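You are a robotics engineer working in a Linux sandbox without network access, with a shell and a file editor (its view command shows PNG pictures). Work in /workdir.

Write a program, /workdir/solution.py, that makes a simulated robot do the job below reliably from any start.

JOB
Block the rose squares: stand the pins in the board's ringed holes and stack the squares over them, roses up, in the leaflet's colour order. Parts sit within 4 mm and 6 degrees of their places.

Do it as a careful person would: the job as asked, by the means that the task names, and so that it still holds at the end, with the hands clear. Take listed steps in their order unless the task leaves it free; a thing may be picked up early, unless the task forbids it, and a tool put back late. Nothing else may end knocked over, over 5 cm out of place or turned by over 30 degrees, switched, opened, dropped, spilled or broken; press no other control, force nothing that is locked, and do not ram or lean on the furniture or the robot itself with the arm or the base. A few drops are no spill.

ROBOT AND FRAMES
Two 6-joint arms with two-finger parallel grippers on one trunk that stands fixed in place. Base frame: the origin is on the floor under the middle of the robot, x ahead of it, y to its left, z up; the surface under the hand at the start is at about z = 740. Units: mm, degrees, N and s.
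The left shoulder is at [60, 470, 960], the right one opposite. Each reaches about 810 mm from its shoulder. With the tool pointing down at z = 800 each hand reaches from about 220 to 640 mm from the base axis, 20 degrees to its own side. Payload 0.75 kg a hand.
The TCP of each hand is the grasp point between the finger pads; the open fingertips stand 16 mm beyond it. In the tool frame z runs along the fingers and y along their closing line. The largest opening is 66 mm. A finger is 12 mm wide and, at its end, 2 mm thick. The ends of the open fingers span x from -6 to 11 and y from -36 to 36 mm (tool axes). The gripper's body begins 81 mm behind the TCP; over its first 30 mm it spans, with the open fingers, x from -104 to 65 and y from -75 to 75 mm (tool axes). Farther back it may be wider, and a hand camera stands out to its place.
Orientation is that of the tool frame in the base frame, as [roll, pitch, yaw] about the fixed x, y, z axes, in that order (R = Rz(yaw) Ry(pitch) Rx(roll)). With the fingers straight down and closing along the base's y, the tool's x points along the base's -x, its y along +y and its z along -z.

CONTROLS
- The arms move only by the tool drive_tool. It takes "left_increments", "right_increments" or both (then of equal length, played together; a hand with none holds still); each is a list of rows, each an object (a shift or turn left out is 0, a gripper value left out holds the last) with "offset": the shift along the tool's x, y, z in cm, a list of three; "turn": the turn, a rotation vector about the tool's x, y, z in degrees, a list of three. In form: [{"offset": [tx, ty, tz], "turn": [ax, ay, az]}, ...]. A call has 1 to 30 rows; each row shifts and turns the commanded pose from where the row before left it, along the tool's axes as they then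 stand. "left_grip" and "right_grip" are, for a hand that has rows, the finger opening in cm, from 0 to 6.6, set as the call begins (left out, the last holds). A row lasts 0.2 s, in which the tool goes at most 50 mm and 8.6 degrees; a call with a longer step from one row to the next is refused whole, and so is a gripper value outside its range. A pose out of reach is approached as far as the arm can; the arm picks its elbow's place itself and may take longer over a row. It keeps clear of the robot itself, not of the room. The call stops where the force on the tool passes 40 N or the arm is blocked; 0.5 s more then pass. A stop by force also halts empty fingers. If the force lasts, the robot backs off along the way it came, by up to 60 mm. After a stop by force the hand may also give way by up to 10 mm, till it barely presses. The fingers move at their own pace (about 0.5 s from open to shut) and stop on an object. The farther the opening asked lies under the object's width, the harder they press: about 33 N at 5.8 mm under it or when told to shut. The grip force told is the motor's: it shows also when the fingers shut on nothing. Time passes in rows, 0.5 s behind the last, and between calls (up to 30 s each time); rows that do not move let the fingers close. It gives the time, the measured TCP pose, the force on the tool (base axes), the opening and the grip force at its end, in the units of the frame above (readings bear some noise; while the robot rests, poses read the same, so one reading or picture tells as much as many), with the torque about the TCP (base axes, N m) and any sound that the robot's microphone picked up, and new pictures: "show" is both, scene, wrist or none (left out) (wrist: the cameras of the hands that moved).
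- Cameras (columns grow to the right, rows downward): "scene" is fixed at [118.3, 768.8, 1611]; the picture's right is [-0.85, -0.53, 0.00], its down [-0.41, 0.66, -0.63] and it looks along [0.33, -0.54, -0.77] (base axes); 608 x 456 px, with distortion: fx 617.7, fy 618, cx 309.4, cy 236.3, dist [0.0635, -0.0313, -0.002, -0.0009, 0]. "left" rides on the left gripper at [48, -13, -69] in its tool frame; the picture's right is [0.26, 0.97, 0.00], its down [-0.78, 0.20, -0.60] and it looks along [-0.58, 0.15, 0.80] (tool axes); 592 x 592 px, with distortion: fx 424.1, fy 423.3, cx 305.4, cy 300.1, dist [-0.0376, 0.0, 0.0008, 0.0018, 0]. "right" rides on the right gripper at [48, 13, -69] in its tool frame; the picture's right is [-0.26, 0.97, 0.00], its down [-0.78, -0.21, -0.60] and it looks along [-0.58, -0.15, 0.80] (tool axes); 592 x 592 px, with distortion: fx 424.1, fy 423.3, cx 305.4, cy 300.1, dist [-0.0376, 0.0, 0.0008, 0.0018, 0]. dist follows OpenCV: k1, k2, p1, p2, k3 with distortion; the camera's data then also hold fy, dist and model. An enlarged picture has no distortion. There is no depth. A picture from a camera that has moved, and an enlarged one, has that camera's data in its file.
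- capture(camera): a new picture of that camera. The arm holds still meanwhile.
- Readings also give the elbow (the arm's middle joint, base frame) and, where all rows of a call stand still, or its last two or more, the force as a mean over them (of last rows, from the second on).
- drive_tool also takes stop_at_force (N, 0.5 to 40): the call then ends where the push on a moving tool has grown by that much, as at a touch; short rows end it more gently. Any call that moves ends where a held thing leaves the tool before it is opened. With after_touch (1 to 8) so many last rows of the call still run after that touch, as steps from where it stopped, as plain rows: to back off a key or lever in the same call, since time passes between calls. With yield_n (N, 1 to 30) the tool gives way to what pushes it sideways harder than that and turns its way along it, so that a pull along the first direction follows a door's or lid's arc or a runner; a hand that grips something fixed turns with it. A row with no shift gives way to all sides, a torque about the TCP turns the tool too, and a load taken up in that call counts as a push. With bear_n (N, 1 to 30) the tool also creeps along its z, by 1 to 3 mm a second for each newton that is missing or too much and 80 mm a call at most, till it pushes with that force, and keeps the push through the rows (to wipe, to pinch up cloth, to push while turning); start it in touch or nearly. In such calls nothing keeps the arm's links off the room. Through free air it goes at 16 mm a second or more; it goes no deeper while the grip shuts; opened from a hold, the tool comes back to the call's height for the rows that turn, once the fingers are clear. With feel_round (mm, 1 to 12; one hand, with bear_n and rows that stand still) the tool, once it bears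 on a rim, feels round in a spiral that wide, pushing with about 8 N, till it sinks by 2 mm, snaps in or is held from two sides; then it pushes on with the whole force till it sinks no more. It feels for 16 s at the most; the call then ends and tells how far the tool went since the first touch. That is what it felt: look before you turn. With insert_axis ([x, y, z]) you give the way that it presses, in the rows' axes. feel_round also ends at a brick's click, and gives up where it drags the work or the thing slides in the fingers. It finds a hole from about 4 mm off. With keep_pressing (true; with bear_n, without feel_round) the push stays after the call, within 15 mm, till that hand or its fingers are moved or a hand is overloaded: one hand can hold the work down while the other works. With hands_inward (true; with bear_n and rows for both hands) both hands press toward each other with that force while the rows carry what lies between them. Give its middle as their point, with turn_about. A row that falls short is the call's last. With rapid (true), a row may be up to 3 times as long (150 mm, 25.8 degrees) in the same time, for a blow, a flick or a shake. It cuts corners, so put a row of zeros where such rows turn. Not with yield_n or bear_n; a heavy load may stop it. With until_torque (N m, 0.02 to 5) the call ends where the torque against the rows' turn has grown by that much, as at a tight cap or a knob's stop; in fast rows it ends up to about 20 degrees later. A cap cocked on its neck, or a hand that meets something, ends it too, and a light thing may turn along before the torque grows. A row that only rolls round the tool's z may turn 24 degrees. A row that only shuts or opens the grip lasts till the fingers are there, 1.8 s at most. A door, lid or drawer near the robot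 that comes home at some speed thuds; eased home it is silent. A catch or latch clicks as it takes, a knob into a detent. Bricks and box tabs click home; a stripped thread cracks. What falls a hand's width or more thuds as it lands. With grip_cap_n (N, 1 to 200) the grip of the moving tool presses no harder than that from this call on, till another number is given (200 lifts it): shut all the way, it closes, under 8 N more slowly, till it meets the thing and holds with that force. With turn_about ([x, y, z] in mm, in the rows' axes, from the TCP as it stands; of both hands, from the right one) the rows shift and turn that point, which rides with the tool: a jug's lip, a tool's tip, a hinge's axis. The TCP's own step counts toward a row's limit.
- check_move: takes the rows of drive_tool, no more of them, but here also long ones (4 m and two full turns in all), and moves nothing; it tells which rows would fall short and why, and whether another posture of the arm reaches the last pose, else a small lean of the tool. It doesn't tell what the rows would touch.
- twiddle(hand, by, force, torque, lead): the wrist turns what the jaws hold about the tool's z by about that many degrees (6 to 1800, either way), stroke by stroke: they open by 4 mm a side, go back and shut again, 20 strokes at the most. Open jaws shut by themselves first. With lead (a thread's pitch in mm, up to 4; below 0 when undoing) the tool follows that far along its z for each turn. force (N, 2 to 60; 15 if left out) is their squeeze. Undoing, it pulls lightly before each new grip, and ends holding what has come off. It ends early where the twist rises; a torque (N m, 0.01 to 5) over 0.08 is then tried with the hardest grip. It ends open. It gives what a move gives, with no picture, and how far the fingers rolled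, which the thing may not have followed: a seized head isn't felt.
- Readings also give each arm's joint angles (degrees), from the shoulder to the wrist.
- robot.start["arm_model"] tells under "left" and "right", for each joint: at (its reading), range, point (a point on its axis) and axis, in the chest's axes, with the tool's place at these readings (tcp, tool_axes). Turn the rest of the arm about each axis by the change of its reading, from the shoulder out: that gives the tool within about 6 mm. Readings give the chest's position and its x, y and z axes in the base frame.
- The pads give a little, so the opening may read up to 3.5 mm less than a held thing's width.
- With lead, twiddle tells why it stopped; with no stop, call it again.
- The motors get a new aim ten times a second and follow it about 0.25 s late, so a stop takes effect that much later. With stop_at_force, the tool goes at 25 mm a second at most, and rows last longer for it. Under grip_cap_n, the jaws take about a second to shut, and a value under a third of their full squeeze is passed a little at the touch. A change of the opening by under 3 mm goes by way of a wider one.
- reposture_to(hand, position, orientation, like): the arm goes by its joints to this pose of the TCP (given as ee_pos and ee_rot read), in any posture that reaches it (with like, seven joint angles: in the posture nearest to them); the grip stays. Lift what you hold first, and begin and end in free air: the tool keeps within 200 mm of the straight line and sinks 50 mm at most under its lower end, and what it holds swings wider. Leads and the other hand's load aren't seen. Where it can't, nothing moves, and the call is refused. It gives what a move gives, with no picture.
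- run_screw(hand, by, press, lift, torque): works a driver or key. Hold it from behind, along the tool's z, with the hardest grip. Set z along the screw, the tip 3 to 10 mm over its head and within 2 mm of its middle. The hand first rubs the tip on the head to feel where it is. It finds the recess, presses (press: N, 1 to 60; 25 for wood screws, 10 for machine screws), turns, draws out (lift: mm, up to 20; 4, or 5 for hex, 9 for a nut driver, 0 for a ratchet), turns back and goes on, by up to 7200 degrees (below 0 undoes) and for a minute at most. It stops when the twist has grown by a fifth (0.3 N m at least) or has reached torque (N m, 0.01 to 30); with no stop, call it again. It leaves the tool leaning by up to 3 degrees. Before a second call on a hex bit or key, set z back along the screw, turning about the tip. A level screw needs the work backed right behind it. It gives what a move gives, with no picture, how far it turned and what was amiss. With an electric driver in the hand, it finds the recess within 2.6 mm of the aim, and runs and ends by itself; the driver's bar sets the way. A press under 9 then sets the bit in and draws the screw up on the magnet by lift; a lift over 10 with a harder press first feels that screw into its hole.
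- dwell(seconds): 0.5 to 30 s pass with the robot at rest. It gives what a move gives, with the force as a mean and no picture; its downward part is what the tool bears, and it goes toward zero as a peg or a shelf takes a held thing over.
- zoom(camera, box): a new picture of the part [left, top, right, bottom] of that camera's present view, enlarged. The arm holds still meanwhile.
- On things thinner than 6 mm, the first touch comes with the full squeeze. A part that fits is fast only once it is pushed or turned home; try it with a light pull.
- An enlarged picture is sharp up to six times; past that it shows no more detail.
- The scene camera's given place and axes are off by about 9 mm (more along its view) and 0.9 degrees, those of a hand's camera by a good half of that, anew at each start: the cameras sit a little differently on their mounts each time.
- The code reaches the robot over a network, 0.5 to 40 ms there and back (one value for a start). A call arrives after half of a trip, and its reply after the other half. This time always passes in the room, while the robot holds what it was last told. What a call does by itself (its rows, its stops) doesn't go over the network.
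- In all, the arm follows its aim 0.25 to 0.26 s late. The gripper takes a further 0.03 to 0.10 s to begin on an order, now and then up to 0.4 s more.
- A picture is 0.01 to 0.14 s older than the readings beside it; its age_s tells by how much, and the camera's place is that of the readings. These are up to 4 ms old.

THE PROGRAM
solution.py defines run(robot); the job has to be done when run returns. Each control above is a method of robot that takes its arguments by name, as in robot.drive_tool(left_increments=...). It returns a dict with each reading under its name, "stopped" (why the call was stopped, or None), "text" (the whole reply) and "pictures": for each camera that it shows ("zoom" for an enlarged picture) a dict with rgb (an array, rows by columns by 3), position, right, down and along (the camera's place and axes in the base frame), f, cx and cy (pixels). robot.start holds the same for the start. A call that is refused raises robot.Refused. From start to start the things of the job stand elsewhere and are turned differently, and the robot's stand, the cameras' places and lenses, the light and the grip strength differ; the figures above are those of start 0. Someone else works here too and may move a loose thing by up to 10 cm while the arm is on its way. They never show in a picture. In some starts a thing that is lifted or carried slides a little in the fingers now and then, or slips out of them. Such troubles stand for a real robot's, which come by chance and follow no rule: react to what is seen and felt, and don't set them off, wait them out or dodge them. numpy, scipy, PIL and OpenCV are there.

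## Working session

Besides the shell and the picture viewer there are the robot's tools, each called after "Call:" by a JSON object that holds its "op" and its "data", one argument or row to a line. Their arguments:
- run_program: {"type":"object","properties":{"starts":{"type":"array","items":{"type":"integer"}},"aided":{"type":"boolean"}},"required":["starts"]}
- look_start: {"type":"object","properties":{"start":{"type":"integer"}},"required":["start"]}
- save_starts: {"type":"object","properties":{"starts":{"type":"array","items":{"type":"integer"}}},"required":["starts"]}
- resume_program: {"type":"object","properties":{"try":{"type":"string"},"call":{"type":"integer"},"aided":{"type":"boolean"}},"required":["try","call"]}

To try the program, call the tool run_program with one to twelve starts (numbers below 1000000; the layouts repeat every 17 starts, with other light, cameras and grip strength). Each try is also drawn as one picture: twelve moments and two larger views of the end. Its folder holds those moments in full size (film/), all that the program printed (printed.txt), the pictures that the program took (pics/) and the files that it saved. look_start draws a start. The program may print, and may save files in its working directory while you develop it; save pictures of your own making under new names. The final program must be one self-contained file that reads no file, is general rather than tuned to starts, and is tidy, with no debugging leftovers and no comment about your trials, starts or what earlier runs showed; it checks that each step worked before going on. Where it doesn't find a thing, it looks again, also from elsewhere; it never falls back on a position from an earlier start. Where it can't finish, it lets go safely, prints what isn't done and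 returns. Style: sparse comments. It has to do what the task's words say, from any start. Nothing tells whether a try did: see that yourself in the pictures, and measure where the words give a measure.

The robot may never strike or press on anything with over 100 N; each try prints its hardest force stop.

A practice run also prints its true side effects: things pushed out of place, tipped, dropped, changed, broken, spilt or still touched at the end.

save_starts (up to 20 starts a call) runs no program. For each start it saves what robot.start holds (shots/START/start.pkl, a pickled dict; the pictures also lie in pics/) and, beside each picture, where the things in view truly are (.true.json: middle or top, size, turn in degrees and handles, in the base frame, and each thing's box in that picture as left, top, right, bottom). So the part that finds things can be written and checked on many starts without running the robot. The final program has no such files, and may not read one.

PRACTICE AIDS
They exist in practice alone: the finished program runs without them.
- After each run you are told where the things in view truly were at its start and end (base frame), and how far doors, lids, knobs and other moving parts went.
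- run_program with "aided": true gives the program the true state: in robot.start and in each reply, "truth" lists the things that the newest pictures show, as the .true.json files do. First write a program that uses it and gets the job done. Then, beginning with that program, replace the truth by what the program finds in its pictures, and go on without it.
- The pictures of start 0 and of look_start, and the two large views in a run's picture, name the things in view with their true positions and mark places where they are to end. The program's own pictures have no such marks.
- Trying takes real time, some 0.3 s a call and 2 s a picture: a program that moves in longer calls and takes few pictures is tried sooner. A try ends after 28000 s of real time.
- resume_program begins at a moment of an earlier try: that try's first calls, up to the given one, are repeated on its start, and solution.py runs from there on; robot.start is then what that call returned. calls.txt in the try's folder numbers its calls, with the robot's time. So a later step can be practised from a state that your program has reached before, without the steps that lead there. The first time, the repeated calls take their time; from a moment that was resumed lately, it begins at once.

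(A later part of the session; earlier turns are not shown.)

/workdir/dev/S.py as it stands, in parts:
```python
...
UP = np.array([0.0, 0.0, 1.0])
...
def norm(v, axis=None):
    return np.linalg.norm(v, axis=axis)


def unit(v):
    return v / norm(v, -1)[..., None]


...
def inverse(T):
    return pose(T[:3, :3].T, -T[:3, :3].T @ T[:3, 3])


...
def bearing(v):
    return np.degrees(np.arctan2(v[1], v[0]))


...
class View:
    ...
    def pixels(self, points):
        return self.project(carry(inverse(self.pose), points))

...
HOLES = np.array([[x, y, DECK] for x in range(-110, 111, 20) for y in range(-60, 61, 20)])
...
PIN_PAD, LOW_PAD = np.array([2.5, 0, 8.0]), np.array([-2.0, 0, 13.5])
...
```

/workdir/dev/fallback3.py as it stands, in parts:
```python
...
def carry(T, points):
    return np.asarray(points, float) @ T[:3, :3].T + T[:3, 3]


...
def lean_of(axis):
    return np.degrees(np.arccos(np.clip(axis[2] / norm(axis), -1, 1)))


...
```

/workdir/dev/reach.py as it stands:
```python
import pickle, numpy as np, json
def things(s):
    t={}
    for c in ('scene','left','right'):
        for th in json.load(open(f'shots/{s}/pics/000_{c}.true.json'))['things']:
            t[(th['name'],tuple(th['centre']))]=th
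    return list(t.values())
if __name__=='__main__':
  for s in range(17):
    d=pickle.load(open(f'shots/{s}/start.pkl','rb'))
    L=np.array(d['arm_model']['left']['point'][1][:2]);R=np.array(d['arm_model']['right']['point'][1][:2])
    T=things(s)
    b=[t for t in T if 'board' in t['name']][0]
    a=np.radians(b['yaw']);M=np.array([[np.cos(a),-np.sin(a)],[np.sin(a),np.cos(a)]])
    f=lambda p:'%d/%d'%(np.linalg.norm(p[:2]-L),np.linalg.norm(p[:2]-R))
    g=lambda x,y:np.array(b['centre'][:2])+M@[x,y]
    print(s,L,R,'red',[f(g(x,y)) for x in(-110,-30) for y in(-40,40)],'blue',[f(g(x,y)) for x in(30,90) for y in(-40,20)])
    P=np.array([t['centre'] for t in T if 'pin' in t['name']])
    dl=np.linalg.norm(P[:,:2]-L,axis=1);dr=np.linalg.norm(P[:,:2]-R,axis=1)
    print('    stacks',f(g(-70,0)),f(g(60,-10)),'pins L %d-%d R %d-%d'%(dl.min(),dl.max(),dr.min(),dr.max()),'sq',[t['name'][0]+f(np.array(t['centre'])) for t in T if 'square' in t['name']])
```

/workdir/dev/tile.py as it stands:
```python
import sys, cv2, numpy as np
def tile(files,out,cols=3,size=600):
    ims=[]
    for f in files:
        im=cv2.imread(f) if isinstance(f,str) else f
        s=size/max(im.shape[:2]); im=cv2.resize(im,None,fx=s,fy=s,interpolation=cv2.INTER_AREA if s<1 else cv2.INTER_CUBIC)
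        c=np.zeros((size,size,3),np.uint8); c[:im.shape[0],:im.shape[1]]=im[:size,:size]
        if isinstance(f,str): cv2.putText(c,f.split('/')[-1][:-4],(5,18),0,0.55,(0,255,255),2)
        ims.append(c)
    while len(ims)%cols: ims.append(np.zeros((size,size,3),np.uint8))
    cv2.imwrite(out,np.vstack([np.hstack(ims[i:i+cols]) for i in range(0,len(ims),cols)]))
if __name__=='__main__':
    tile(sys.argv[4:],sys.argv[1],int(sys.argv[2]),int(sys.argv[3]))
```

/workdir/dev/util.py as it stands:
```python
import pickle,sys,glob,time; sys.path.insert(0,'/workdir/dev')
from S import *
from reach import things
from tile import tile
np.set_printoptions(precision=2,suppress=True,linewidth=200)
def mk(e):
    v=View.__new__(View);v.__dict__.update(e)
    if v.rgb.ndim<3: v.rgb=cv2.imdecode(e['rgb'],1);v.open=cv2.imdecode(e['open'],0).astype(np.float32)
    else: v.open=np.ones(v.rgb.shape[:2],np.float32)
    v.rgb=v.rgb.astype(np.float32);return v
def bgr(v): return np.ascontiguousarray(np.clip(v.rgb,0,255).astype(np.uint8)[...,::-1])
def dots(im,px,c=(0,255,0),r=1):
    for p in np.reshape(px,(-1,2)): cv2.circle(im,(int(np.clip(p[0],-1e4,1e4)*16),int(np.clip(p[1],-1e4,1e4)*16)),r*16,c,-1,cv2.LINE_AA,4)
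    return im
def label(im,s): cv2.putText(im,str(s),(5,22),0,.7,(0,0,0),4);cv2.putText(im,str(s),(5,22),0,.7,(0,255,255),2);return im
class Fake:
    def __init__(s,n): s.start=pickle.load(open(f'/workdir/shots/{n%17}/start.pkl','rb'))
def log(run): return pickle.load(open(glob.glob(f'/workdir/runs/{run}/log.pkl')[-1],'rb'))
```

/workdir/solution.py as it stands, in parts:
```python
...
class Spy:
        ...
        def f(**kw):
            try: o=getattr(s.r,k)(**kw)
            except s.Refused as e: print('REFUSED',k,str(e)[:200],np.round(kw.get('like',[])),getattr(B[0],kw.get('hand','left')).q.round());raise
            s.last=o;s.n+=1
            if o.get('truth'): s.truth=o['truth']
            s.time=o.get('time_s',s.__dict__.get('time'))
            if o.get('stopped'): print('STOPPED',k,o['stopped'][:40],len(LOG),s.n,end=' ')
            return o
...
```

View /workdir/dev/t.png

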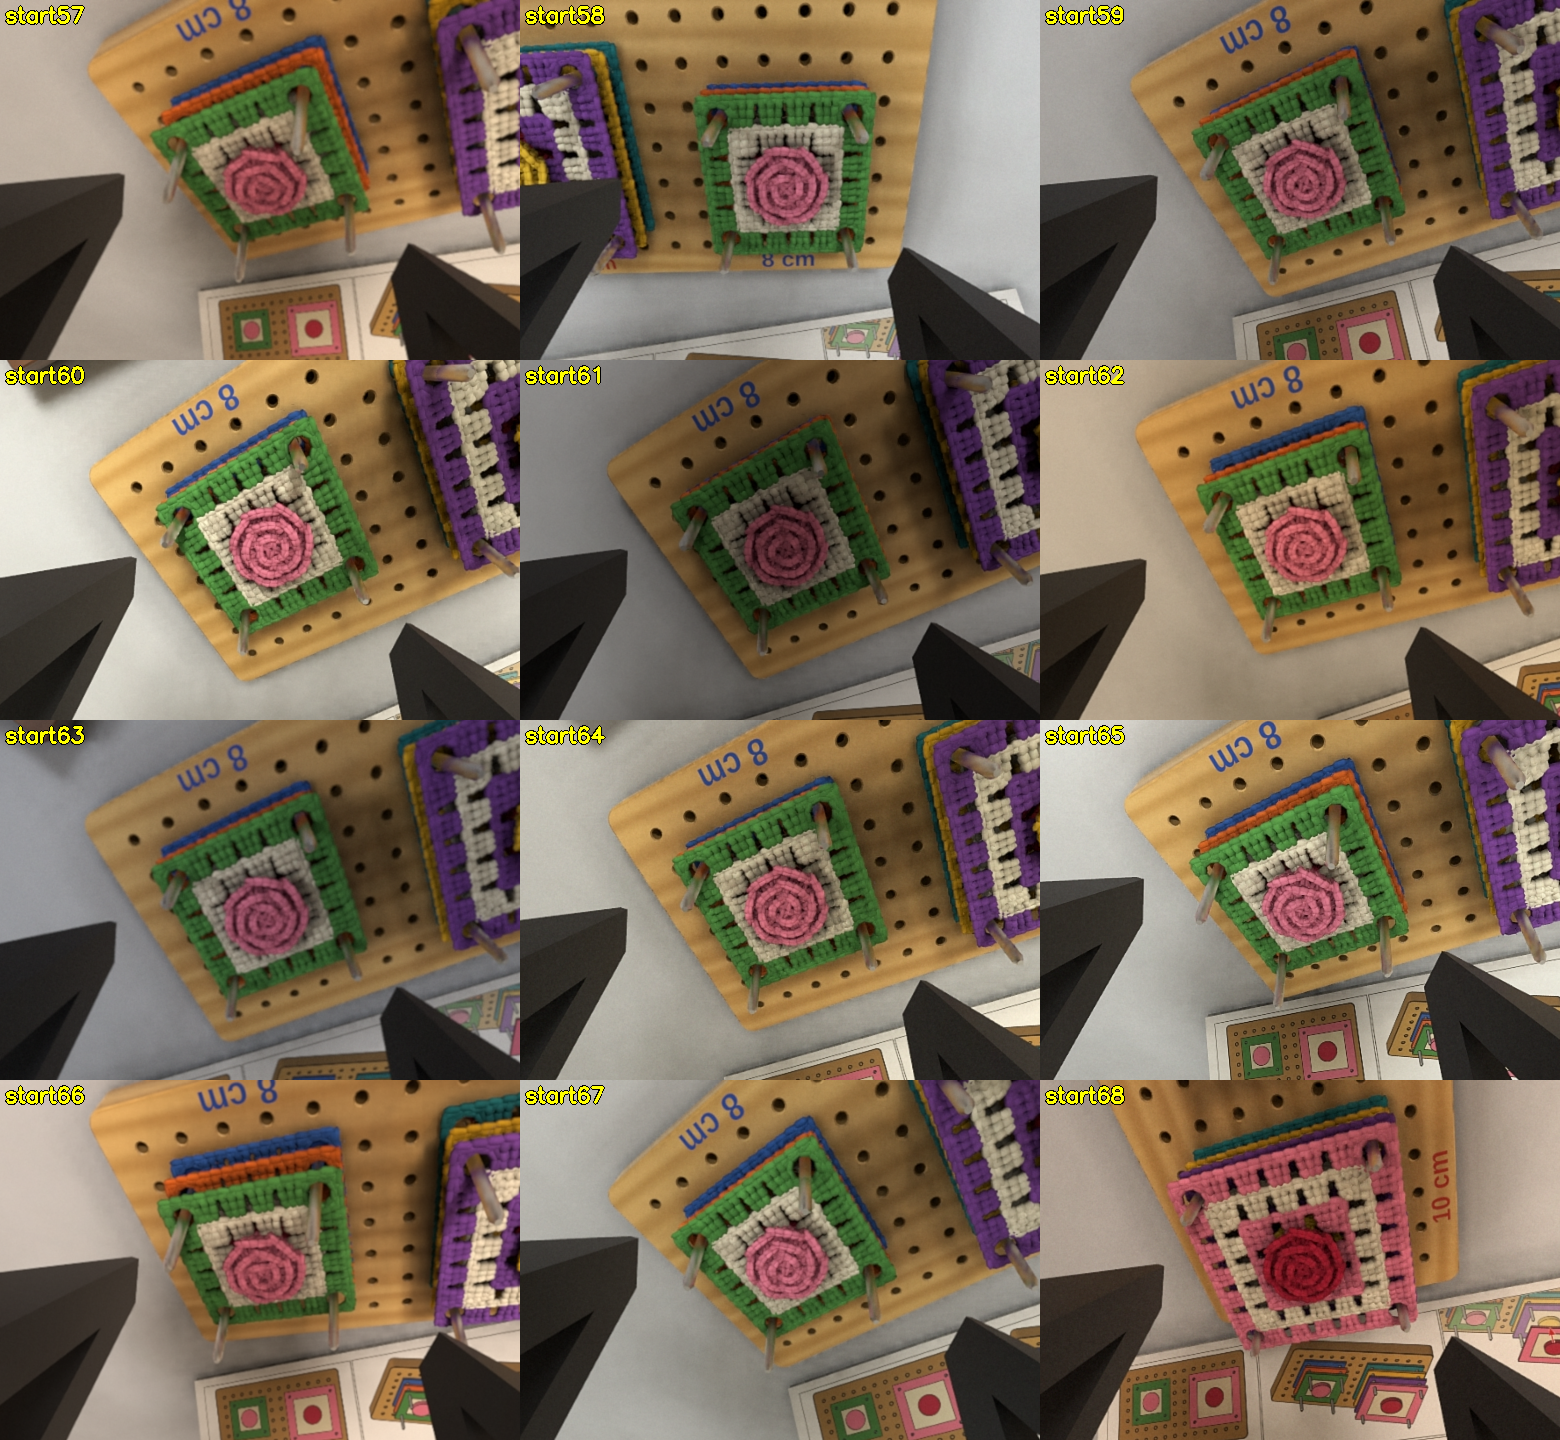

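Call:
{"op": "run_program", "data": {
  "starts": [57,66],
  "aided": true
}}

```text
start 57: the program ran to its end; ended at 846 s after 662 calls; force stops 0; side effects: none; picture: runs/039_start57/film.png
truly, at the start (base frame, mm): blocking board middle [633.0, 98.0, 752.0], turned -88.0 degrees; blocking pin middle [388.0, 89.0, 789.0], turned -87.0 degrees; blocking pin middle [424.0, 91.0, 789.0], turned -87.0 degrees; blocking pin middle [390.0, 49.0, 789.0], turned -87.0 degrees; blocking pin middle [426.0, 51.0, 789.0], turned -87.0 degrees; large rose square middle [456.0, 240.0, 747.0], turned -29.0 degrees; large rose square middle [648.0, -191.0, 747.0], turned -19.0 degrees; large rose square middle [680.0, 309.0, 747.0], turned -18.0 degrees; large rose square middle [436.0, -146.0, 747.0], turned -1.0 degrees; blocking pin middle [392.0, 9.0, 789.0], turned -87.0 degrees; blocking pin middle [428.0, 11.0, 789.0], turned -87.0 degrees; blocking pin middle [394.0, -31.0, 789.0], turned -87.0 degrees; blocking pin middle [430.0, -29.0, 789.0], turned -87.0 degrees; small rose square middle [435.0, -336.0, 747.0], turned -147.0 degrees; small rose square middle [591.0, 451.0, 747.0], turned -174.0 degrees; small rose square middle [609.0, -338.0, 747.0], turned 92.0 degrees
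truly, at the end (base frame, mm): blocking board middle [633.0, 98.0, 752.0], turned -88.0 degrees; blocking pin middle [673.0, 128.0, 790.0], turned -72.0 degrees; blocking pin middle [669.0, 209.0, 789.0], turned -66.0 degrees; blocking pin middle [592.0, 126.0, 789.0], turned -73.0 degrees; blocking pin middle [589.0, 206.0, 789.0], turned -68.0 degrees; large rose square middle [456.0, 240.0, 747.0], turned -29.0 degrees; large rose square middle [648.0, -191.0, 747.0], turned -19.0 degrees; large rose square middle [680.0, 309.0, 747.0], turned -18.0 degrees; large rose square middle [436.0, -146.0, 747.0], turned -1.0 degrees; blocking pin middle [657.0, 9.0, 789.0], turned 179.0 degrees; blocking pin middle [653.0, 70.0, 790.0], turned -75.0 degrees; blocking pin middle [596.0, 7.0, 789.0], turned -74.0 degrees; blocking pin middle [594.0, 66.0, 789.0], turned -79.0 degrees; small rose square middle [435.0, -336.0, 747.0], turned -147.0 degrees; small rose square middle [591.0, 451.0, 747.0], turned -174.0 degrees; small rose square middle [609.0, -338.0, 747.0], turned 92.0 degrees
1 1 1 1 [T the left hand did not get to its place 51 302] [T a hole is out of reach 52 309] [T a pin did not go into its hole 75 481] [T the ringed hole is not where it was 91 569] 2 2 1 1 LOST 127
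127 846

start 66: the program ran to its end; ended at 532 s after 432 calls; force stops 0; side effects: none; picture: runs/039_start66/film.png
truly, at the start (base frame, mm): blocking board middle [644.0, 103.0, 752.0], turned -99.0 degrees; blocking pin middle [413.0, 171.0, 789.0], turned -86.0 degrees; blocking pin middle [449.0, 174.0, 789.0], turned -86.0 degrees; blocking pin middle [416.0, 132.0, 789.0], turned -86.0 degrees; blocking pin middle [452.0, 134.0, 789.0], turned -86.0 degrees; large rose square middle [461.0, 291.0, 747.0], turned -109.0 degrees; large rose square middle [667.0, -132.0, 747.0], turned -116.0 degrees; large rose square middle [654.0, 342.0, 747.0], turned -157.0 degrees; large rose square middle [487.0, -124.0, 747.0], turned 20.0 degrees; blocking pin middle [419.0, 92.0, 789.0], turned -86.0 degrees; blocking pin middle [455.0, 94.0, 789.0], turned -86.0 degrees; blocking pin middle [422.0, 52.0, 789.0], turned -86.0 degrees; blocking pin middle [458.0, 54.0, 789.0], turned -86.0 degrees; small rose square middle [428.0, -266.0, 747.0], turned -59.0 degrees; small rose square middle [494.0, 479.0, 747.0], turned 84.0 degrees; small rose square middle [625.0, -292.0, 747.0], turned 5.0 degrees
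truly, at the end (base frame, mm): blocking board middle [643.0, 103.0, 752.0], turned -98.0 degrees; blocking pin middle [687.0, 127.0, 789.0], turned -75.0 degrees; blocking pin middle [699.0, 206.0, 789.0], turned -69.0 degrees; blocking pin middle [609.0, 138.0, 790.0], turned -76.0 degrees; blocking pin middle [620.0, 218.0, 789.0], turned -69.0 degrees; large rose square middle [461.0, 291.0, 747.0], turned -109.0 degrees; large rose square middle [667.0, -132.0, 747.0], turned -116.0 degrees; large rose square middle [654.0, 342.0, 747.0], turned -157.0 degrees; large rose square middle [487.0, -124.0, 747.0], turned 20.0 degrees; blocking pin middle [649.0, 13.0, 789.0], turned -113.0 degrees; blocking pin middle [658.0, 71.0, 789.0], turned -77.0 degrees; blocking pin middle [590.0, 20.0, 789.0], turned -82.0 degrees; blocking pin middle [599.0, 79.0, 789.0], turned -76.0 degrees; small rose square middle [428.0, -266.0, 747.0], turned -59.0 degrees; small rose square middle [494.0, 479.0, 747.0], turned 84.0 degrees; small rose square middle [625.0, -292.0, 747.0], turned 5.0 degrees
1 1 1 1 6 1 1 1 LOST 90
90 532
```

```bash
cd /workdir && cp dev/fallback3.py solution.py && cat > dev/t_mv2.py <<'E'
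from util import *
run,a,b=sys.argv[1],int(sys.argv[2]),int(sys.argv[3])
M=pickle.load(open(f'/workdir/runs/{run}/moves.pkl','rb'));L=log(run)
for m in M:
    if a<=m['log']<=b: print(m['log'],carry(m['T'],m['about']).round().astype(int),'e',m['e'].round(1),'F',np.round(m['F']).astype(int),m['w'][1],''.join(k[0] for k in m['k']),'q',m['q'].round(1),'lead',(m['cmd']-m['q'])[:3].round(1),'tilt',round(lean_of(-m['T'][:3,2])))
E
cd dev; python3 t_mv2.py 039_start57 45 53; echo; python3 t_mv2.py 039_start66 45 56
python3 - <<'E'
from util import *
F=sorted(glob.glob('/workdir/runs/038_start68/pics/*left*.png'),key=lambda f:int(f.split('/')[-1].split('_')[0]))[-14:-2]
tile([label(cv2.imread(f),f.split('/')[-1]) for f in F],'/workdir/dev/t.png',4,380)
E
```

```text
45 [585 210 769] e [ 0.9 -1.  -0.8] F [ 3 -1 -2] 3.8 l q [26.5 41.2 70.  -0.4 49.9  0.5] lead [-0.1 -1.8 -0.2] tilt 19
45 [585 210 769] e [ 0.1 -1.4 -0.6] F [13 -7 -1] 3.8 l q [26.5 41.1 70.  -0.1 50.   0.5] lead [-0.1 -1.7 -0.2] tilt 19
45 [585 210 769] e [-1.3  0.1 -0.9] F [-8  5 -4] 3.8 l q [26.4 41.1 70.  -0.1 50.4  0.5] lead [-0.  -1.7 -0.2] tilt 19
45 [585 210 769] e [ 0.  -0.9 -0.2] F [10 -5  1] 3.8 l q [26.4 41.1 70.1  0.  50.  -0. ] lead [-0.  -1.7 -0.3] tilt 19
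45 [585 210 758] e [ 0.5 -0.3  2. ] F [-6  4 -1] 3.8 lf q [26.4 41.7 70.7 -0.1 48.6 -0. ] lead [ 0.  -1.4 -0.3] tilt 19
45 [585 210 752] e [ 0.3 -0.7  0.8] F [-7  5 -3] 3.8 lf q [26.4 42.5 70.6 -0.1 48.1  0. ] lead [-0.  -1.7 -0. ] tilt 19
45 [585 210 746] e [ 0.3 -0.8  1. ] F [-3  1 -1] 3.8 lf q [26.4 42.9 71.1  0.1 47.1 -0. ] lead [ 0.  -1.6 -0.2] tilt 19
45 [585 210 781] e [ 0.2 -0.3 -0.5] F [-9  4 -4] 19.8 l q [26.3 40.2 69.2  0.  51.8 -0.1] lead [ 0.  -1.7 -0.2] tilt 19
46 [586 210 897] e [ 0.9 -0.3 -1.9] F [ 1  0 -1] 19.8 l q [26.4 38.2 66.2 -0.2 56.7  0.2] lead [-0.  -1.8 -0.3] tilt 19
47 [390  17 880] e [ 0.7 -1.1  1.2] F [ 1 -4  1] 65.5  q [ 54.   25.3 107.    0.1  -4.3   0.3] lead [ 0.  -1.4  0. ] tilt 52
47 [390  17 857] e [ 0.1 -1.5  1.4] F [ 2 -5  0] 19.5 g q [ 54.   28.3 107.6  -0.8  -8.2   0.9] lead [-0.  -1.4 -0.1] tilt 52
48 [391  12 841] e [ 0.   0.3 -1.6] F [-1  2 -1] 19.5  q [ 54.2  31.3 106.6   1.7  -9.7  -1.6] lead [-0.  -1.6 -0.2] tilt 52
48 [394  11 793] e [-1.4 -0.1 -1.3] F [-2  5  0] 19.5  q [ 54.2  36.4 105.    2.6 -10.   -2.3] lead [-0.2 -1.5 -0.3] tilt 49
48 [388  17 799] e [ 1.4 -1.6  0.6] F [ 5 -5  0] 3.2 f q [ 54.4  36.7 107.    3.2 -15.7  -2.4] lead [ 0.  -1.6  0.2] tilt 52
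48 [388  17 827] e [-0.7  0.2 -0.3] F [ 1  1 -1] 3.2 f q [ 54.5  32.4 108.1   4.9 -12.4  -4.1] lead [-0.2 -1.4 -0.5] tilt 52
49 [387  17 902] e [-2.1 -2.1 -1.8] F [ 5 -6 -2] 3.2 l q [ 54.5  22.7 106.7  12.3  -1.2 -12.1] lead [-0.3 -1.7 -0.2] tilt 52
49 [654  13 847] e [-0.8  1.4 -2.1] F [ 0  2 -2] 3.2 l q [ 36.4  59.8  37.1   8.1  31.6 -10.3] lead [ 0.  -1.5 -1.6] tilt 52
49 [654  13 813] e [-0.2  1.2 -2.1] F [ 14 -10  -1] 3.2 l q [36.9 62.2 38.6  5.4 27.6 -6.9] lead [ 0.  -2.  -0.6] tilt 52
50 [654  13 797] e [-1.7  1.  -5.6] F [-1  0 -4] 3.2 l q [37.1 63.9 38.9  4.  26.1 -5. ] lead [ 0.  -2.4 -0.2] tilt 52
50 [654  13 797] e [0.3 0.5 1.5] F [ 6 -4 -2] 3.2 l q [37.2 63.2 39.4  3.1 25.5 -3.7] lead [ 0.1 -1.7 -0.7] tilt 52
51 [655  13 770] e [-0.4  0.5  5.7] F [-14  10   0] 3.2 l q [37.4 69.6 28.1  1.8 35.2 -2.6] lead [ 0.1 -0.3 -2.8] tilt 47
51 [655  13 770] e [ 5.1 -3.4 27.1] F [-30  24   5] 3.2 l q [37.5 69.3 25.4  0.8 36.6 -1.1] lead [ 0.  -0.  -0.1] tilt 47
51 [655  13 770] e [ 1.7 -0.7 13.5] F [ 2 -2  3] 3.2 l q [37.5 69.3 27.5  0.9 35.5 -1.2] lead [ 0.1  0.  -2.1] tilt 47
51 [652  14 897] e [ -4.2   2.8 -18.4] F [ 30 -23  -4] 3.2 l q [37.5 65.8 26.4  0.8 41.5 -1. ] lead [-0.  -0.3 -6.4] tilt 48
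52 [494 340 757] e [-0.6  0.3 -2.8] F [19 -4 -4] 3.2  q [ 12.6  64.8  49.4   9.5 103.   14.3] lead [ 0.  -1.9 -0. ] tilt 38
52 [493 343 897] e [-0.9  0.   4.4] F [-21   4  -2] 20.2 l q [ 12.4  51.2  47.   10.2 118.4  16.8] lead [ 0.  -0.4 -1.3] tilt 38

45 [617 230 769] e [-3.5  0.5 -0.2] F [-5  2 -1] 3.6 l q [23.3 44.1 64.4  0.2 52.1 -0.2] lead [ 0.  -1.3 -1. ] tilt 20
45 [617 230 769] e [-0.7  0.5 -0. ] F [10 -4  0] 3.6 l q [23.4 44.1 64.5 -0.1 51.4  0.1] lead [ 0.  -1.2 -1.2] tilt 20
46 [616 230 768] e [0.  0.  0.7] F [ 7 -3 -2] 3.6 l q [23.3 44.4 63.9  0.1 51.9 -0. ] lead [ 0.  -1.5 -0.5] tilt 20
46 [616 230 757] e [-0.1 -0.  -0.6] F [-6  3 -3] 3.6 lf q [23.4 45.1 65.  -0.1 49.8  0.1] lead [-0.  -1.4 -1. ] tilt 20
46 [616 230 751] e [ 0.5 -0.5  1.7] F [10 -5  1] 3.6 lf q [23.3 45.7 64.6  0.1 49.7 -0.1] lead [ 0.  -1.5 -0.3] tilt 20
46 [616 230 745] e [-0.5  0.3 -0.6] F [ 5 -2 -2] 3.6 lf q [23.3 46.2 65.3  0.2 48.6 -0.2] lead [ 0.1 -1.5 -0.7] tilt 20
46 [616 230 780] e [-1.4 -0.1 -0.2] F [-10   4  -4] 19.8 l q [23.4 43.6 63.   0.1 53.8 -0. ] lead [ 0.  -1.6 -0.4] tilt 20
47 [615 230 897] e [-0.3 -0.4 -0.7] F [ 2 -2 -3] 19.8 l q [23.4 41.6 60.1  0.1 58.7 -0.1] lead [-0.1 -1.6 -0.5] tilt 20
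48 [414 102 881] e [-0.8  0.4  0.1] F [0 2 0] 66.0  q [ 61.8  26.7 103.9 -71.6  46.4 112.9] lead [-0.  -1.2 -0.5] tilt 52
48 [414 102 858] e [-1.3  1.7 -0.2] F [-2  3 -2] 20.7 g q [ 61.9  29.5 104.9 -75.4  45.4 118. ] lead [-0.  -1.  -0.7] tilt 52
48 [414 102 858] e [-0.3 -1.  -0.6] F [ 1  0 -2] 20.7 g q [ 61.9  29.9 104.4 -75.5  45.3 118. ] lead [-0.  -1.4 -0.2] tilt 52
49 [418 102 842] e [-1.3 -0.2 -0.5] F [-2  4 -2] 20.7  q [ 61.5  32.1 104.4 -78.   44.6 120.9] lead [-0.2 -1.3 -0.4] tilt 52
49 [421 102 792] e [-0.4 -1.1 -0.5] F [ 1 -4 -2] 20.7  q [ 60.9  37.6 103.2 -79.6  41.9 124.9] lead [-0.1 -1.4 -0.2] tilt 49
49 [413 101 799] e [0.3 0.8 0.6] F [-1  2  0] 3.3 f q [ 61.8  38.1 104.  -83.1  44.  128.9] lead [ 0.1 -1.1 -0.3] tilt 52
49 [413 101 827] e [-0.5  0.8 -2.5] F [ 1 -2 -3] 3.3 f q [ 62.   34.4 104.6 -80.2  44.6 125.1] lead [-0.1 -1.6 -0.5] tilt 52
50 [413 101 899] e [-0.5 -1.8 -0.8] F [ 3 -7 -3] 3.3 l q [ 61.6  23.9 105.2 -72.5  44.5 110.7] lead [-0.3 -1.6 -0.1] tilt 52
50 [648  24 846] e [ 1.1 -0.4  8.9] F [-8  7  1] 3.3 l q [ 42.4  59.3  36.7 -32.2  38.5  42. ] lead [-0.  -1.5  0.4] tilt 52
50 [648  24 812] e [-0.7  0.4 -3.3] F [-2  2 -2] 3.3 l q [ 40.   59.3  45.2 -23.4  26.2  28.8] lead [-0.1 -2.  -0.5] tilt 52
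51 [648  24 796] e [ 1.   0.5 -1.9] F [ 9 -7 -2] 3.3 l q [ 39.1  60.4  46.1 -19.   22.9  23. ] lead [-0.  -2.2 -0.1] tilt 52
52 [651  25 770] e [ 0.4 -0.5  0.7] F [ 3 -2 -3] 3.3 l q [ 38.8  63.5  44.  -15.9  22.4  19.3] lead [-0.2 -1.8 -0.5] tilt 51
53 [651  25 769] e [-0.6  0.1 -0.5] F [-12  10   0] 3.3 l q [ 38.4  63.6  43.9 -12.6  22.6  15.5] lead [-0.1 -1.9 -0.3] tilt 51
53 [651  25 758] e [ 0.5 -0.1  5.2] F [ 8 -7  0] 3.3 lf q [ 38.1  63.9  44.7 -10.4  20.5  12.5] lead [-0.  -1.1 -1.2] tilt 51
53 [651  25 777] e [ 0.   1.4 -2.7] F [ 19 -14  -3] 3.3 l q [37.8 62.8 44.9 -8.8 21.7 10.8] lead [-0.  -1.8 -1. ] tilt 51
53 [651  25 813] e [-0.3  1.3  2.2] F [-14  11  -1] 3.3 l q [37.7 58.9 44.6 -6.3 25.8  7.8] lead [ 0.  -1.2 -1.3] tilt 51
54 [651  25 797] e [-0.   1.2  0.4] F [ 0  1 -1] 3.3 l q [37.5 60.4 45.1 -5.1 23.6  6.2] lead [ 0.  -1.4 -1.3] tilt 51
55 [651  24 770] e [-1.1  0.4 -0. ] F [-2  2  0] 3.3 l q [37.4 62.1 48.9 -4.6 15.4  5.4] lead [-0.1 -1.6 -0.8] tilt 54
56 [650  24 769] e [-0.4  2.1 -2.9] F [ 5 -2 -3] 3.3 l q [37.3 62.2 49.4 -4.7 14.7  5.1] lead [ 0.  -1.7 -1.1] tilt 54
56 [650  24 769] e [ 0.3  0.4 -0.3] F [ 2 -3 -2] 3.3 l q [37.4 62.2 49.1 -4.7 14.7  5.3] lead [-0.  -1.7 -0.8] tilt 54
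56 [650  24 758] e [ 2.5 -2.1  7.1] F [-10   7   2] 3.3 lf q [37.4 63.2 48.1 -4.4 14.1  5. ] lead [-0.1 -1.5 -0.1] tilt 54
56 [650  24 777] e [0.8 0.  0.6] F [-1  1 -3] 3.3 l q [37.3 61.3 49.  -4.1 15.5  4.7] lead [-0.  -1.7 -0.6] tilt 54
56 [650  24 813] e [-0.  -1.4  0.7] F [ 18 -13   0] 3.3 l q [37.5 57.9 48.8 -4.3 19.2  4.9] lead [-0.2 -1.8 -0.6] tilt 54
```

View /workdir/dev/t.png

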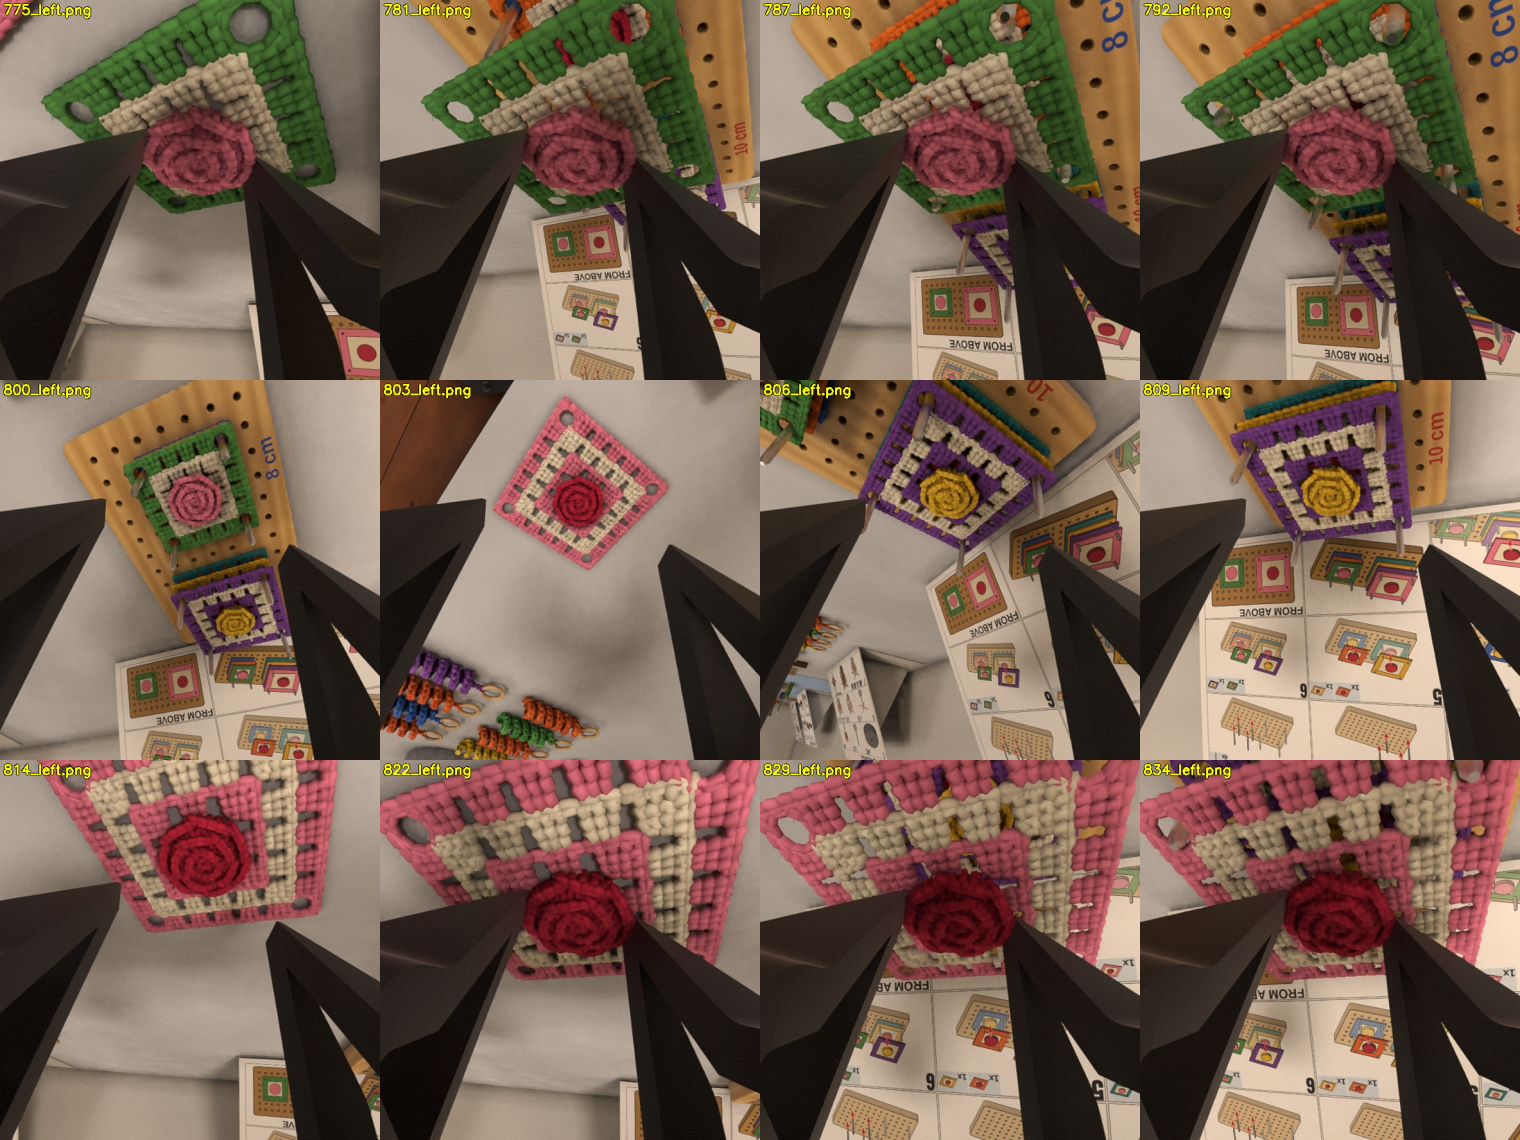

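```bash
cd /workdir/dev && cat > t_tip.py <<'E'
from util import *
ims=[]
for run,idx in eval(sys.argv[1]):
    L=log(run)
    for i in idx:
        e=L[i];v=mk(e);im=bgr(v)
        if e['tip'] is None: print(run,i,'no tip',e['width']);continue
        tip=carry(e['tool'],e['tip']);pad=carry(e['tool'],PIN_PAD)
        t=min([t for t in e['truth'] if t['name']=='blocking pin'] or [dict(centre=[0,0,0],tilt=None)],key=lambda t:norm(np.array(t['centre'])-tip-42*UP))
        nt=L[i+1]['tip']
        print(run,i,'tip',e['tip'].round(1),'len %.1f'%norm(e['tip']-PIN_PAD),'hand tilt %.1f'%lean_of(-e['tool'][:3,2]),'my lean %.1f'%lean_of(pad-tip),'true',t['centre'],t['tilt'],t.get('foot_top_z'),'tipz %.1f'%tip[2],'in board',carry(inverse(e['board']),tip).round(1))
        dots(im,v.pixels(tip),(0,255,0),2);dots(im,v.pixels(pad),(0,0,255),2);dots(im,v.pixels(carry(e['board'],HOLES)),(255,0,0),1)
        ims.append(label(im[:300,150:450].copy(),i))
tile(ims,'/workdir/dev/t.png',5,320)
E
python3 t_tip.py "[('039_start57',range(48,52)),('039_start66',range(49,66))]"
```

```text
039_start57 48 no tip 3.2
039_start57 49 tip [41.1  0.  38.2] len 49.0 hand tilt 51.8 my lean 0.2 true [654.0, 11.0, 856.0] 3 [814.0, 899.0] tipz 810.9 in board [89.  19.8 71. ]
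039_start57 50 tip [41.1  0.  38.2] len 49.0 hand tilt 52.1 my lean 0.1 true [655.0, 11.0, 844.0] 4 [801.0, 886.0] tipz 798.3 in board [89.5 20.3 58.5]
039_start57 51 tip [38.3  1.7 41.7] len 49.2 hand tilt 26.6 my lean 20.2 true [430.0, -29.0, 788.0] 4 [746.0, 831.0] tipz 889.4 in board [ 104.9 -148.2  149.5]
039_start66 49 no tip 3.3
039_start66 50 tip [39.9  0.  37.2] len 47.4 hand tilt 52.0 my lean 0.3 true [645.0, 13.0, 853.0] 2 [810.0, 895.0] tipz 808.9 in board [89.8 19.3 70.1]
039_start66 51 tip [39.9  0.  37.2] len 47.4 hand tilt 52.3 my lean 0.3 true [647.0, 13.0, 839.0] 3 [796.0, 881.0] tipz 794.7 in board [89.8 21.5 55.9]
039_start66 52 tip [39.3  0.8 38. ] len 47.4 hand tilt 51.2 my lean 1.3 true [648.0, 12.0, 815.0] 2 [772.0, 858.0] tipz 770.8 in board [90.3 20.5 30.8]
039_start66 53 tip [37.9  0.  36.9] len 45.7 hand tilt 50.9 my lean 0.2 true [649.0, 15.0, 860.0] 2 [818.0, 903.0] tipz 817.8 in board [88.8 20.6 78. ]
039_start66 54 tip [37.9  0.  36.9] len 45.7 hand tilt 51.0 my lean 0.2 true [648.0, 15.0, 840.0] 2 [797.0, 882.0] tipz 797.4 in board [88.9 19.8 57.6]
039_start66 55 tip [39.5 -0.1 34.9] len 45.7 hand tilt 53.8 my lean 0.2 true [648.0, 13.0, 812.0] 4 [770.0, 855.0] tipz 769.9 in board [89.6 19.2 30.3]
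039_start66 56 tip [39.6  0.  35. ] len 45.9 hand tilt 54.1 my lean 0.2 true [647.0, 12.0, 855.0] 4 [812.0, 898.0] tipz 812.5 in board [91.2 19.6 72.7]
039_start66 57 tip [39.6  0.  35. ] len 45.9 hand tilt 53.9 my lean 0.1 true [648.0, 14.0, 838.0] 4 [795.0, 881.0] tipz 795.5 in board [89.6 19.7 55.7]
039_start66 58 tip [39.7 -0.1 34.8] len 45.9 hand tilt 54.1 my lean 0.2 true [648.0, 14.0, 813.0] 4 [770.0, 855.0] tipz 770.3 in board [89.7 19.9 30.5]
039_start66 59 tip [38.8  0.  34.1] len 44.7 hand tilt 54.4 my lean 0.4 true [648.0, 13.0, 856.0] 1 [813.0, 898.0] tipz 814.5 in board [89.9 20.3 74.7]
039_start66 60 tip [38.8  0.  34.1] len 44.7 hand tilt 54.2 my lean 0.3 true [649.0, 14.0, 837.0] 1 [794.0, 879.0] tipz 795.3 in board [88.9 20.6 55.6]
039_start66 61 tip [41.5 -0.7 30.4] len 44.9 hand tilt 60.0 my lean 0.8 true [650.0, 13.0, 813.0] 6 [770.0, 855.0] tipz 771.4 in board [89.2 21.  31.6]
039_start66 62 tip [42.2  0.  30.8] len 45.8 hand tilt 60.2 my lean 0.2 true [649.0, 14.0, 855.0] 7 [812.0, 897.0] tipz 812.6 in board [90.3 20.  72.9]
039_start66 63 tip [42.2  0.  30.8] len 45.8 hand tilt 60.1 my lean 0.3 true [649.0, 14.0, 839.0] 7 [796.0, 881.0] tipz 796.5 in board [91.1 19.2 56.8]
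039_start66 64 tip [41.4 -0.2 32.2] len 45.8 hand tilt 58.1 my lean 0.4 true [649.0, 14.0, 811.0] 5 [768.0, 854.0] tipz 768.7 in board [90.7 19.7 29. ]
039_start66 65 tip [41.5  0.  32.2] len 45.9 hand tilt 58.9 my lean 0.8 true [647.0, 11.0, 859.0] 5 [817.0, 902.0] tipz 816.7 in board [92.3 19.6 76.9]
```

View /workdir/dev/t.png

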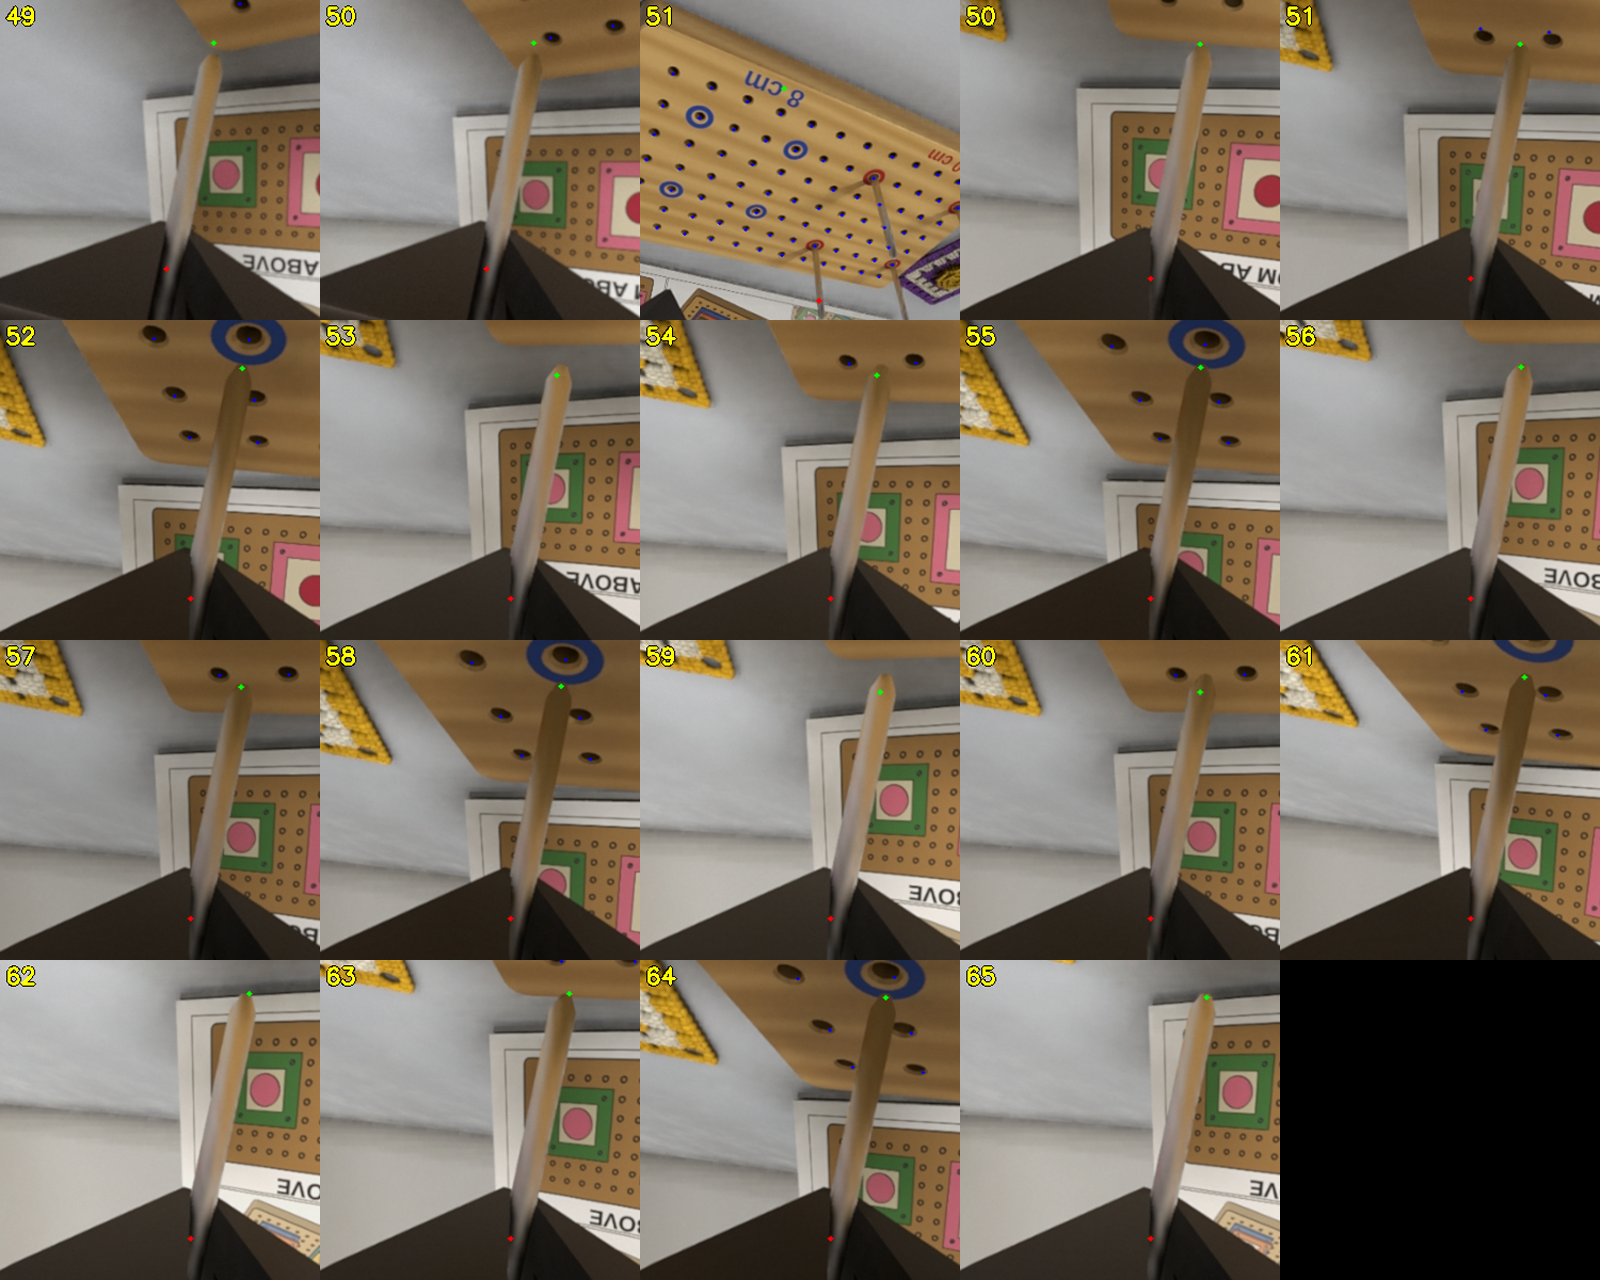

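```bash
cd /workdir/dev && cat > t_len.py <<'E'
from util import *
R=[]
for d in sorted(glob.glob('/workdir/runs/03[569]_start*')):
    run=d.split('/')[-1]
    try: L=log(run)
    except Exception: continue
    for i in range(1,len(L)-3):
        a,b,c=L[i:i+3]
        if a['tag']!='pin' or L[i-1]['tip'] is not None or L[i-1]['width']>6 or a['tip'] is None or c['tip'] is None or c['width']>6: continue
        # a,b = the two measuring pictures; c = 5 mm over the hole, with the measured tip
        t0,t1=a['tip'],c['tip'];zs=[]
        for e in (a,b,c):
            tip=carry(e['tool'],t0)
            P=[t for t in e['truth'] if t['name']=='blocking pin' and t['centre'][2]>800]
            if not P: continue
            t=P[0];foot=(t['centre'][2]+sum(t['foot_top_z']))/3-42.5
            zs.append(tip[2]-(L[i+3]['board'][2,3]-740)-foot)
        if len(zs)<2: continue
        dl=np.mean(zs)   # true length minus assumed
        ax=unit(t0-PIN_PAD);side=np.array([ax[2],0,-ax[0]]);eye=a['mount'][:3,3];ray=unit(t1-eye)
        s=((t0+dl*ax-eye)@ax)/(ray@ax);true=eye+s*ray
        n=0;j=i+3
        while j<len(L) and L[j]['tip'] is not None: n+=1;j+=1
        R.append((bearing(ax[[2,0]]),dl,(true-t0)@side,(t1-t0)@side,-(ray@side)/(ray@ax),true[1],(n+2)//3,run,i))
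pickle.dump(R,open('len.pkl','wb'))
A=np.array([r[:7] for r in R])
for lo,hi in ((0,26),(26,38),(38,70)):
    B=A[(A[:,0]>=lo)&(A[:,0]<hi)];print(lo,hi,len(B),'dl',B[:,1].mean().round(2),B[:,1].std().round(2),'true lat',B[:,2].mean().round(2),B[:,2].std().round(2),'meas lat',B[:,3].mean().round(2),B[:,3].std().round(2),'slope',B[:,4].mean().round(2),'err',np.sqrt(((B[:,3]-B[:,2])**2).mean()).round(2),'tries',np.bincount(B[:,6].astype(int)))
    for k in (0,.25,.5,.75,1): print('   share',k,np.sqrt(((k*B[:,3]-B[:,2])**2).mean()).round(2))
for r in R:
    if r[0]>=38 or r[6]>1: print(np.array(r[:7]),r[7:])
E
python3 t_len.py
```

```text
0 26 149 dl -1.37 0.79 true lat 0.04 0.94 meas lat -0.7 0.95 slope 0.54 err 0.86 tries [  0 140   8   0   1]
   share 0 0.94
   share 0.25 0.76
   share 0.5 0.68
   share 0.75 0.72
   share 1 0.86
26 38 34 dl -1.39 0.79 true lat -0.0 0.96 meas lat -1.04 0.94 slope 0.73 err 1.2 tries [ 0 32  1  0  1]
   share 0 0.96
   share 0.25 0.82
   share 0.5 0.83
   share 0.75 0.97
   share 1 1.2
38 70 15 dl -1.85 0.48 true lat 0.37 1.02 meas lat -1.71 1.13 slope 1.15 err 2.13 tries [ 0 13  1  0  0  0  1]
   share 0 1.08
   share 0.25 1.11
   share 0.5 1.34
   share 0.75 1.71
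   share 1 2.13
[20.   -1.66 -0.02 -0.96  0.57  0.08  2.  ] ('035_start34', 36)
[20.    0.43 -0.61 -0.39  0.53  0.15  4.  ] ('035_start35', 43)
[40.   -2.37  2.51  0.31  0.93 -0.09  1.  ] ('035_start40', 21)
[24.   -2.   -0.99 -2.27  0.64  0.54  2.  ] ('035_start40', 35)
[52.   -1.62  0.61 -1.87  1.52  0.84  1.  ] ('035_start40', 52)
[44.   -1.84  1.35 -0.7   1.12  0.05  1.  ] ('035_start40', 59)
[44.   -1.74  1.42 -0.53  1.12  1.25  1.  ] ('035_start40', 66)
[20.    1.38 -0.08  0.58  0.48 -0.02  2.  ] ('035_start42', 29)
[20.    1.45 -3.07 -2.33  0.51 -0.08  2.  ] ('035_start42', 46)
[32.    1.34 -2.83 -1.95  0.66 -0.15  2.  ] ('035_start42', 63)
[20.   -1.26 -1.35 -2.04  0.54  0.03  2.  ] ('035_start45', 56)
[20.   -1.33  1.4   0.63  0.58 -0.1   2.  ] ('035_start46', 36)
[20.   -1.8   1.22  0.3   0.51  0.15  2.  ] ('036_start47', 64)
[44.   -1.28 -0.72 -2.08  1.06 -1.47  1.  ] ('036_start48', 49)
[44.   -1.46  0.27 -1.33  1.1   0.29  1.  ] ('036_start49', 23)
[52.   -1.49  0.88 -1.37  1.51  0.71  1.  ] ('036_start49', 51)
[44.   -1.46 -0.04 -1.65  1.11 -0.03  1.  ] ('036_start49', 58)
[40.   -1.79  0.14 -1.52  0.93  0.23  1.  ] ('036_start50', 53)
[36.   -2.32  0.72 -1.21  0.83 -0.14  4.  ] ('036_start51', 23)
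[20.   -0.94  1.12  0.63  0.52 -0.05  2.  ] ('036_start51', 82)
[40.   -2.95 -0.54 -3.43  0.98  0.02  1.  ] ('039_start57', 21)
[44.   -2.38  1.23 -1.39  1.1  -0.13  2.  ] ('039_start57', 106)
[44.   -2.57 -1.49 -4.36  1.12 -0.84  1.  ] ('039_start57', 116)
[44.   -1.59 -0.05 -1.77  1.09  0.03  1.  ] ('039_start66', 22)
[52.   -1.28  0.88 -0.99  1.44  0.42  6.  ] ('039_start66', 50)
[44.   -1.89 -0.93 -3.04  1.11 -0.04  1.  ] ('039_start66', 72)
```

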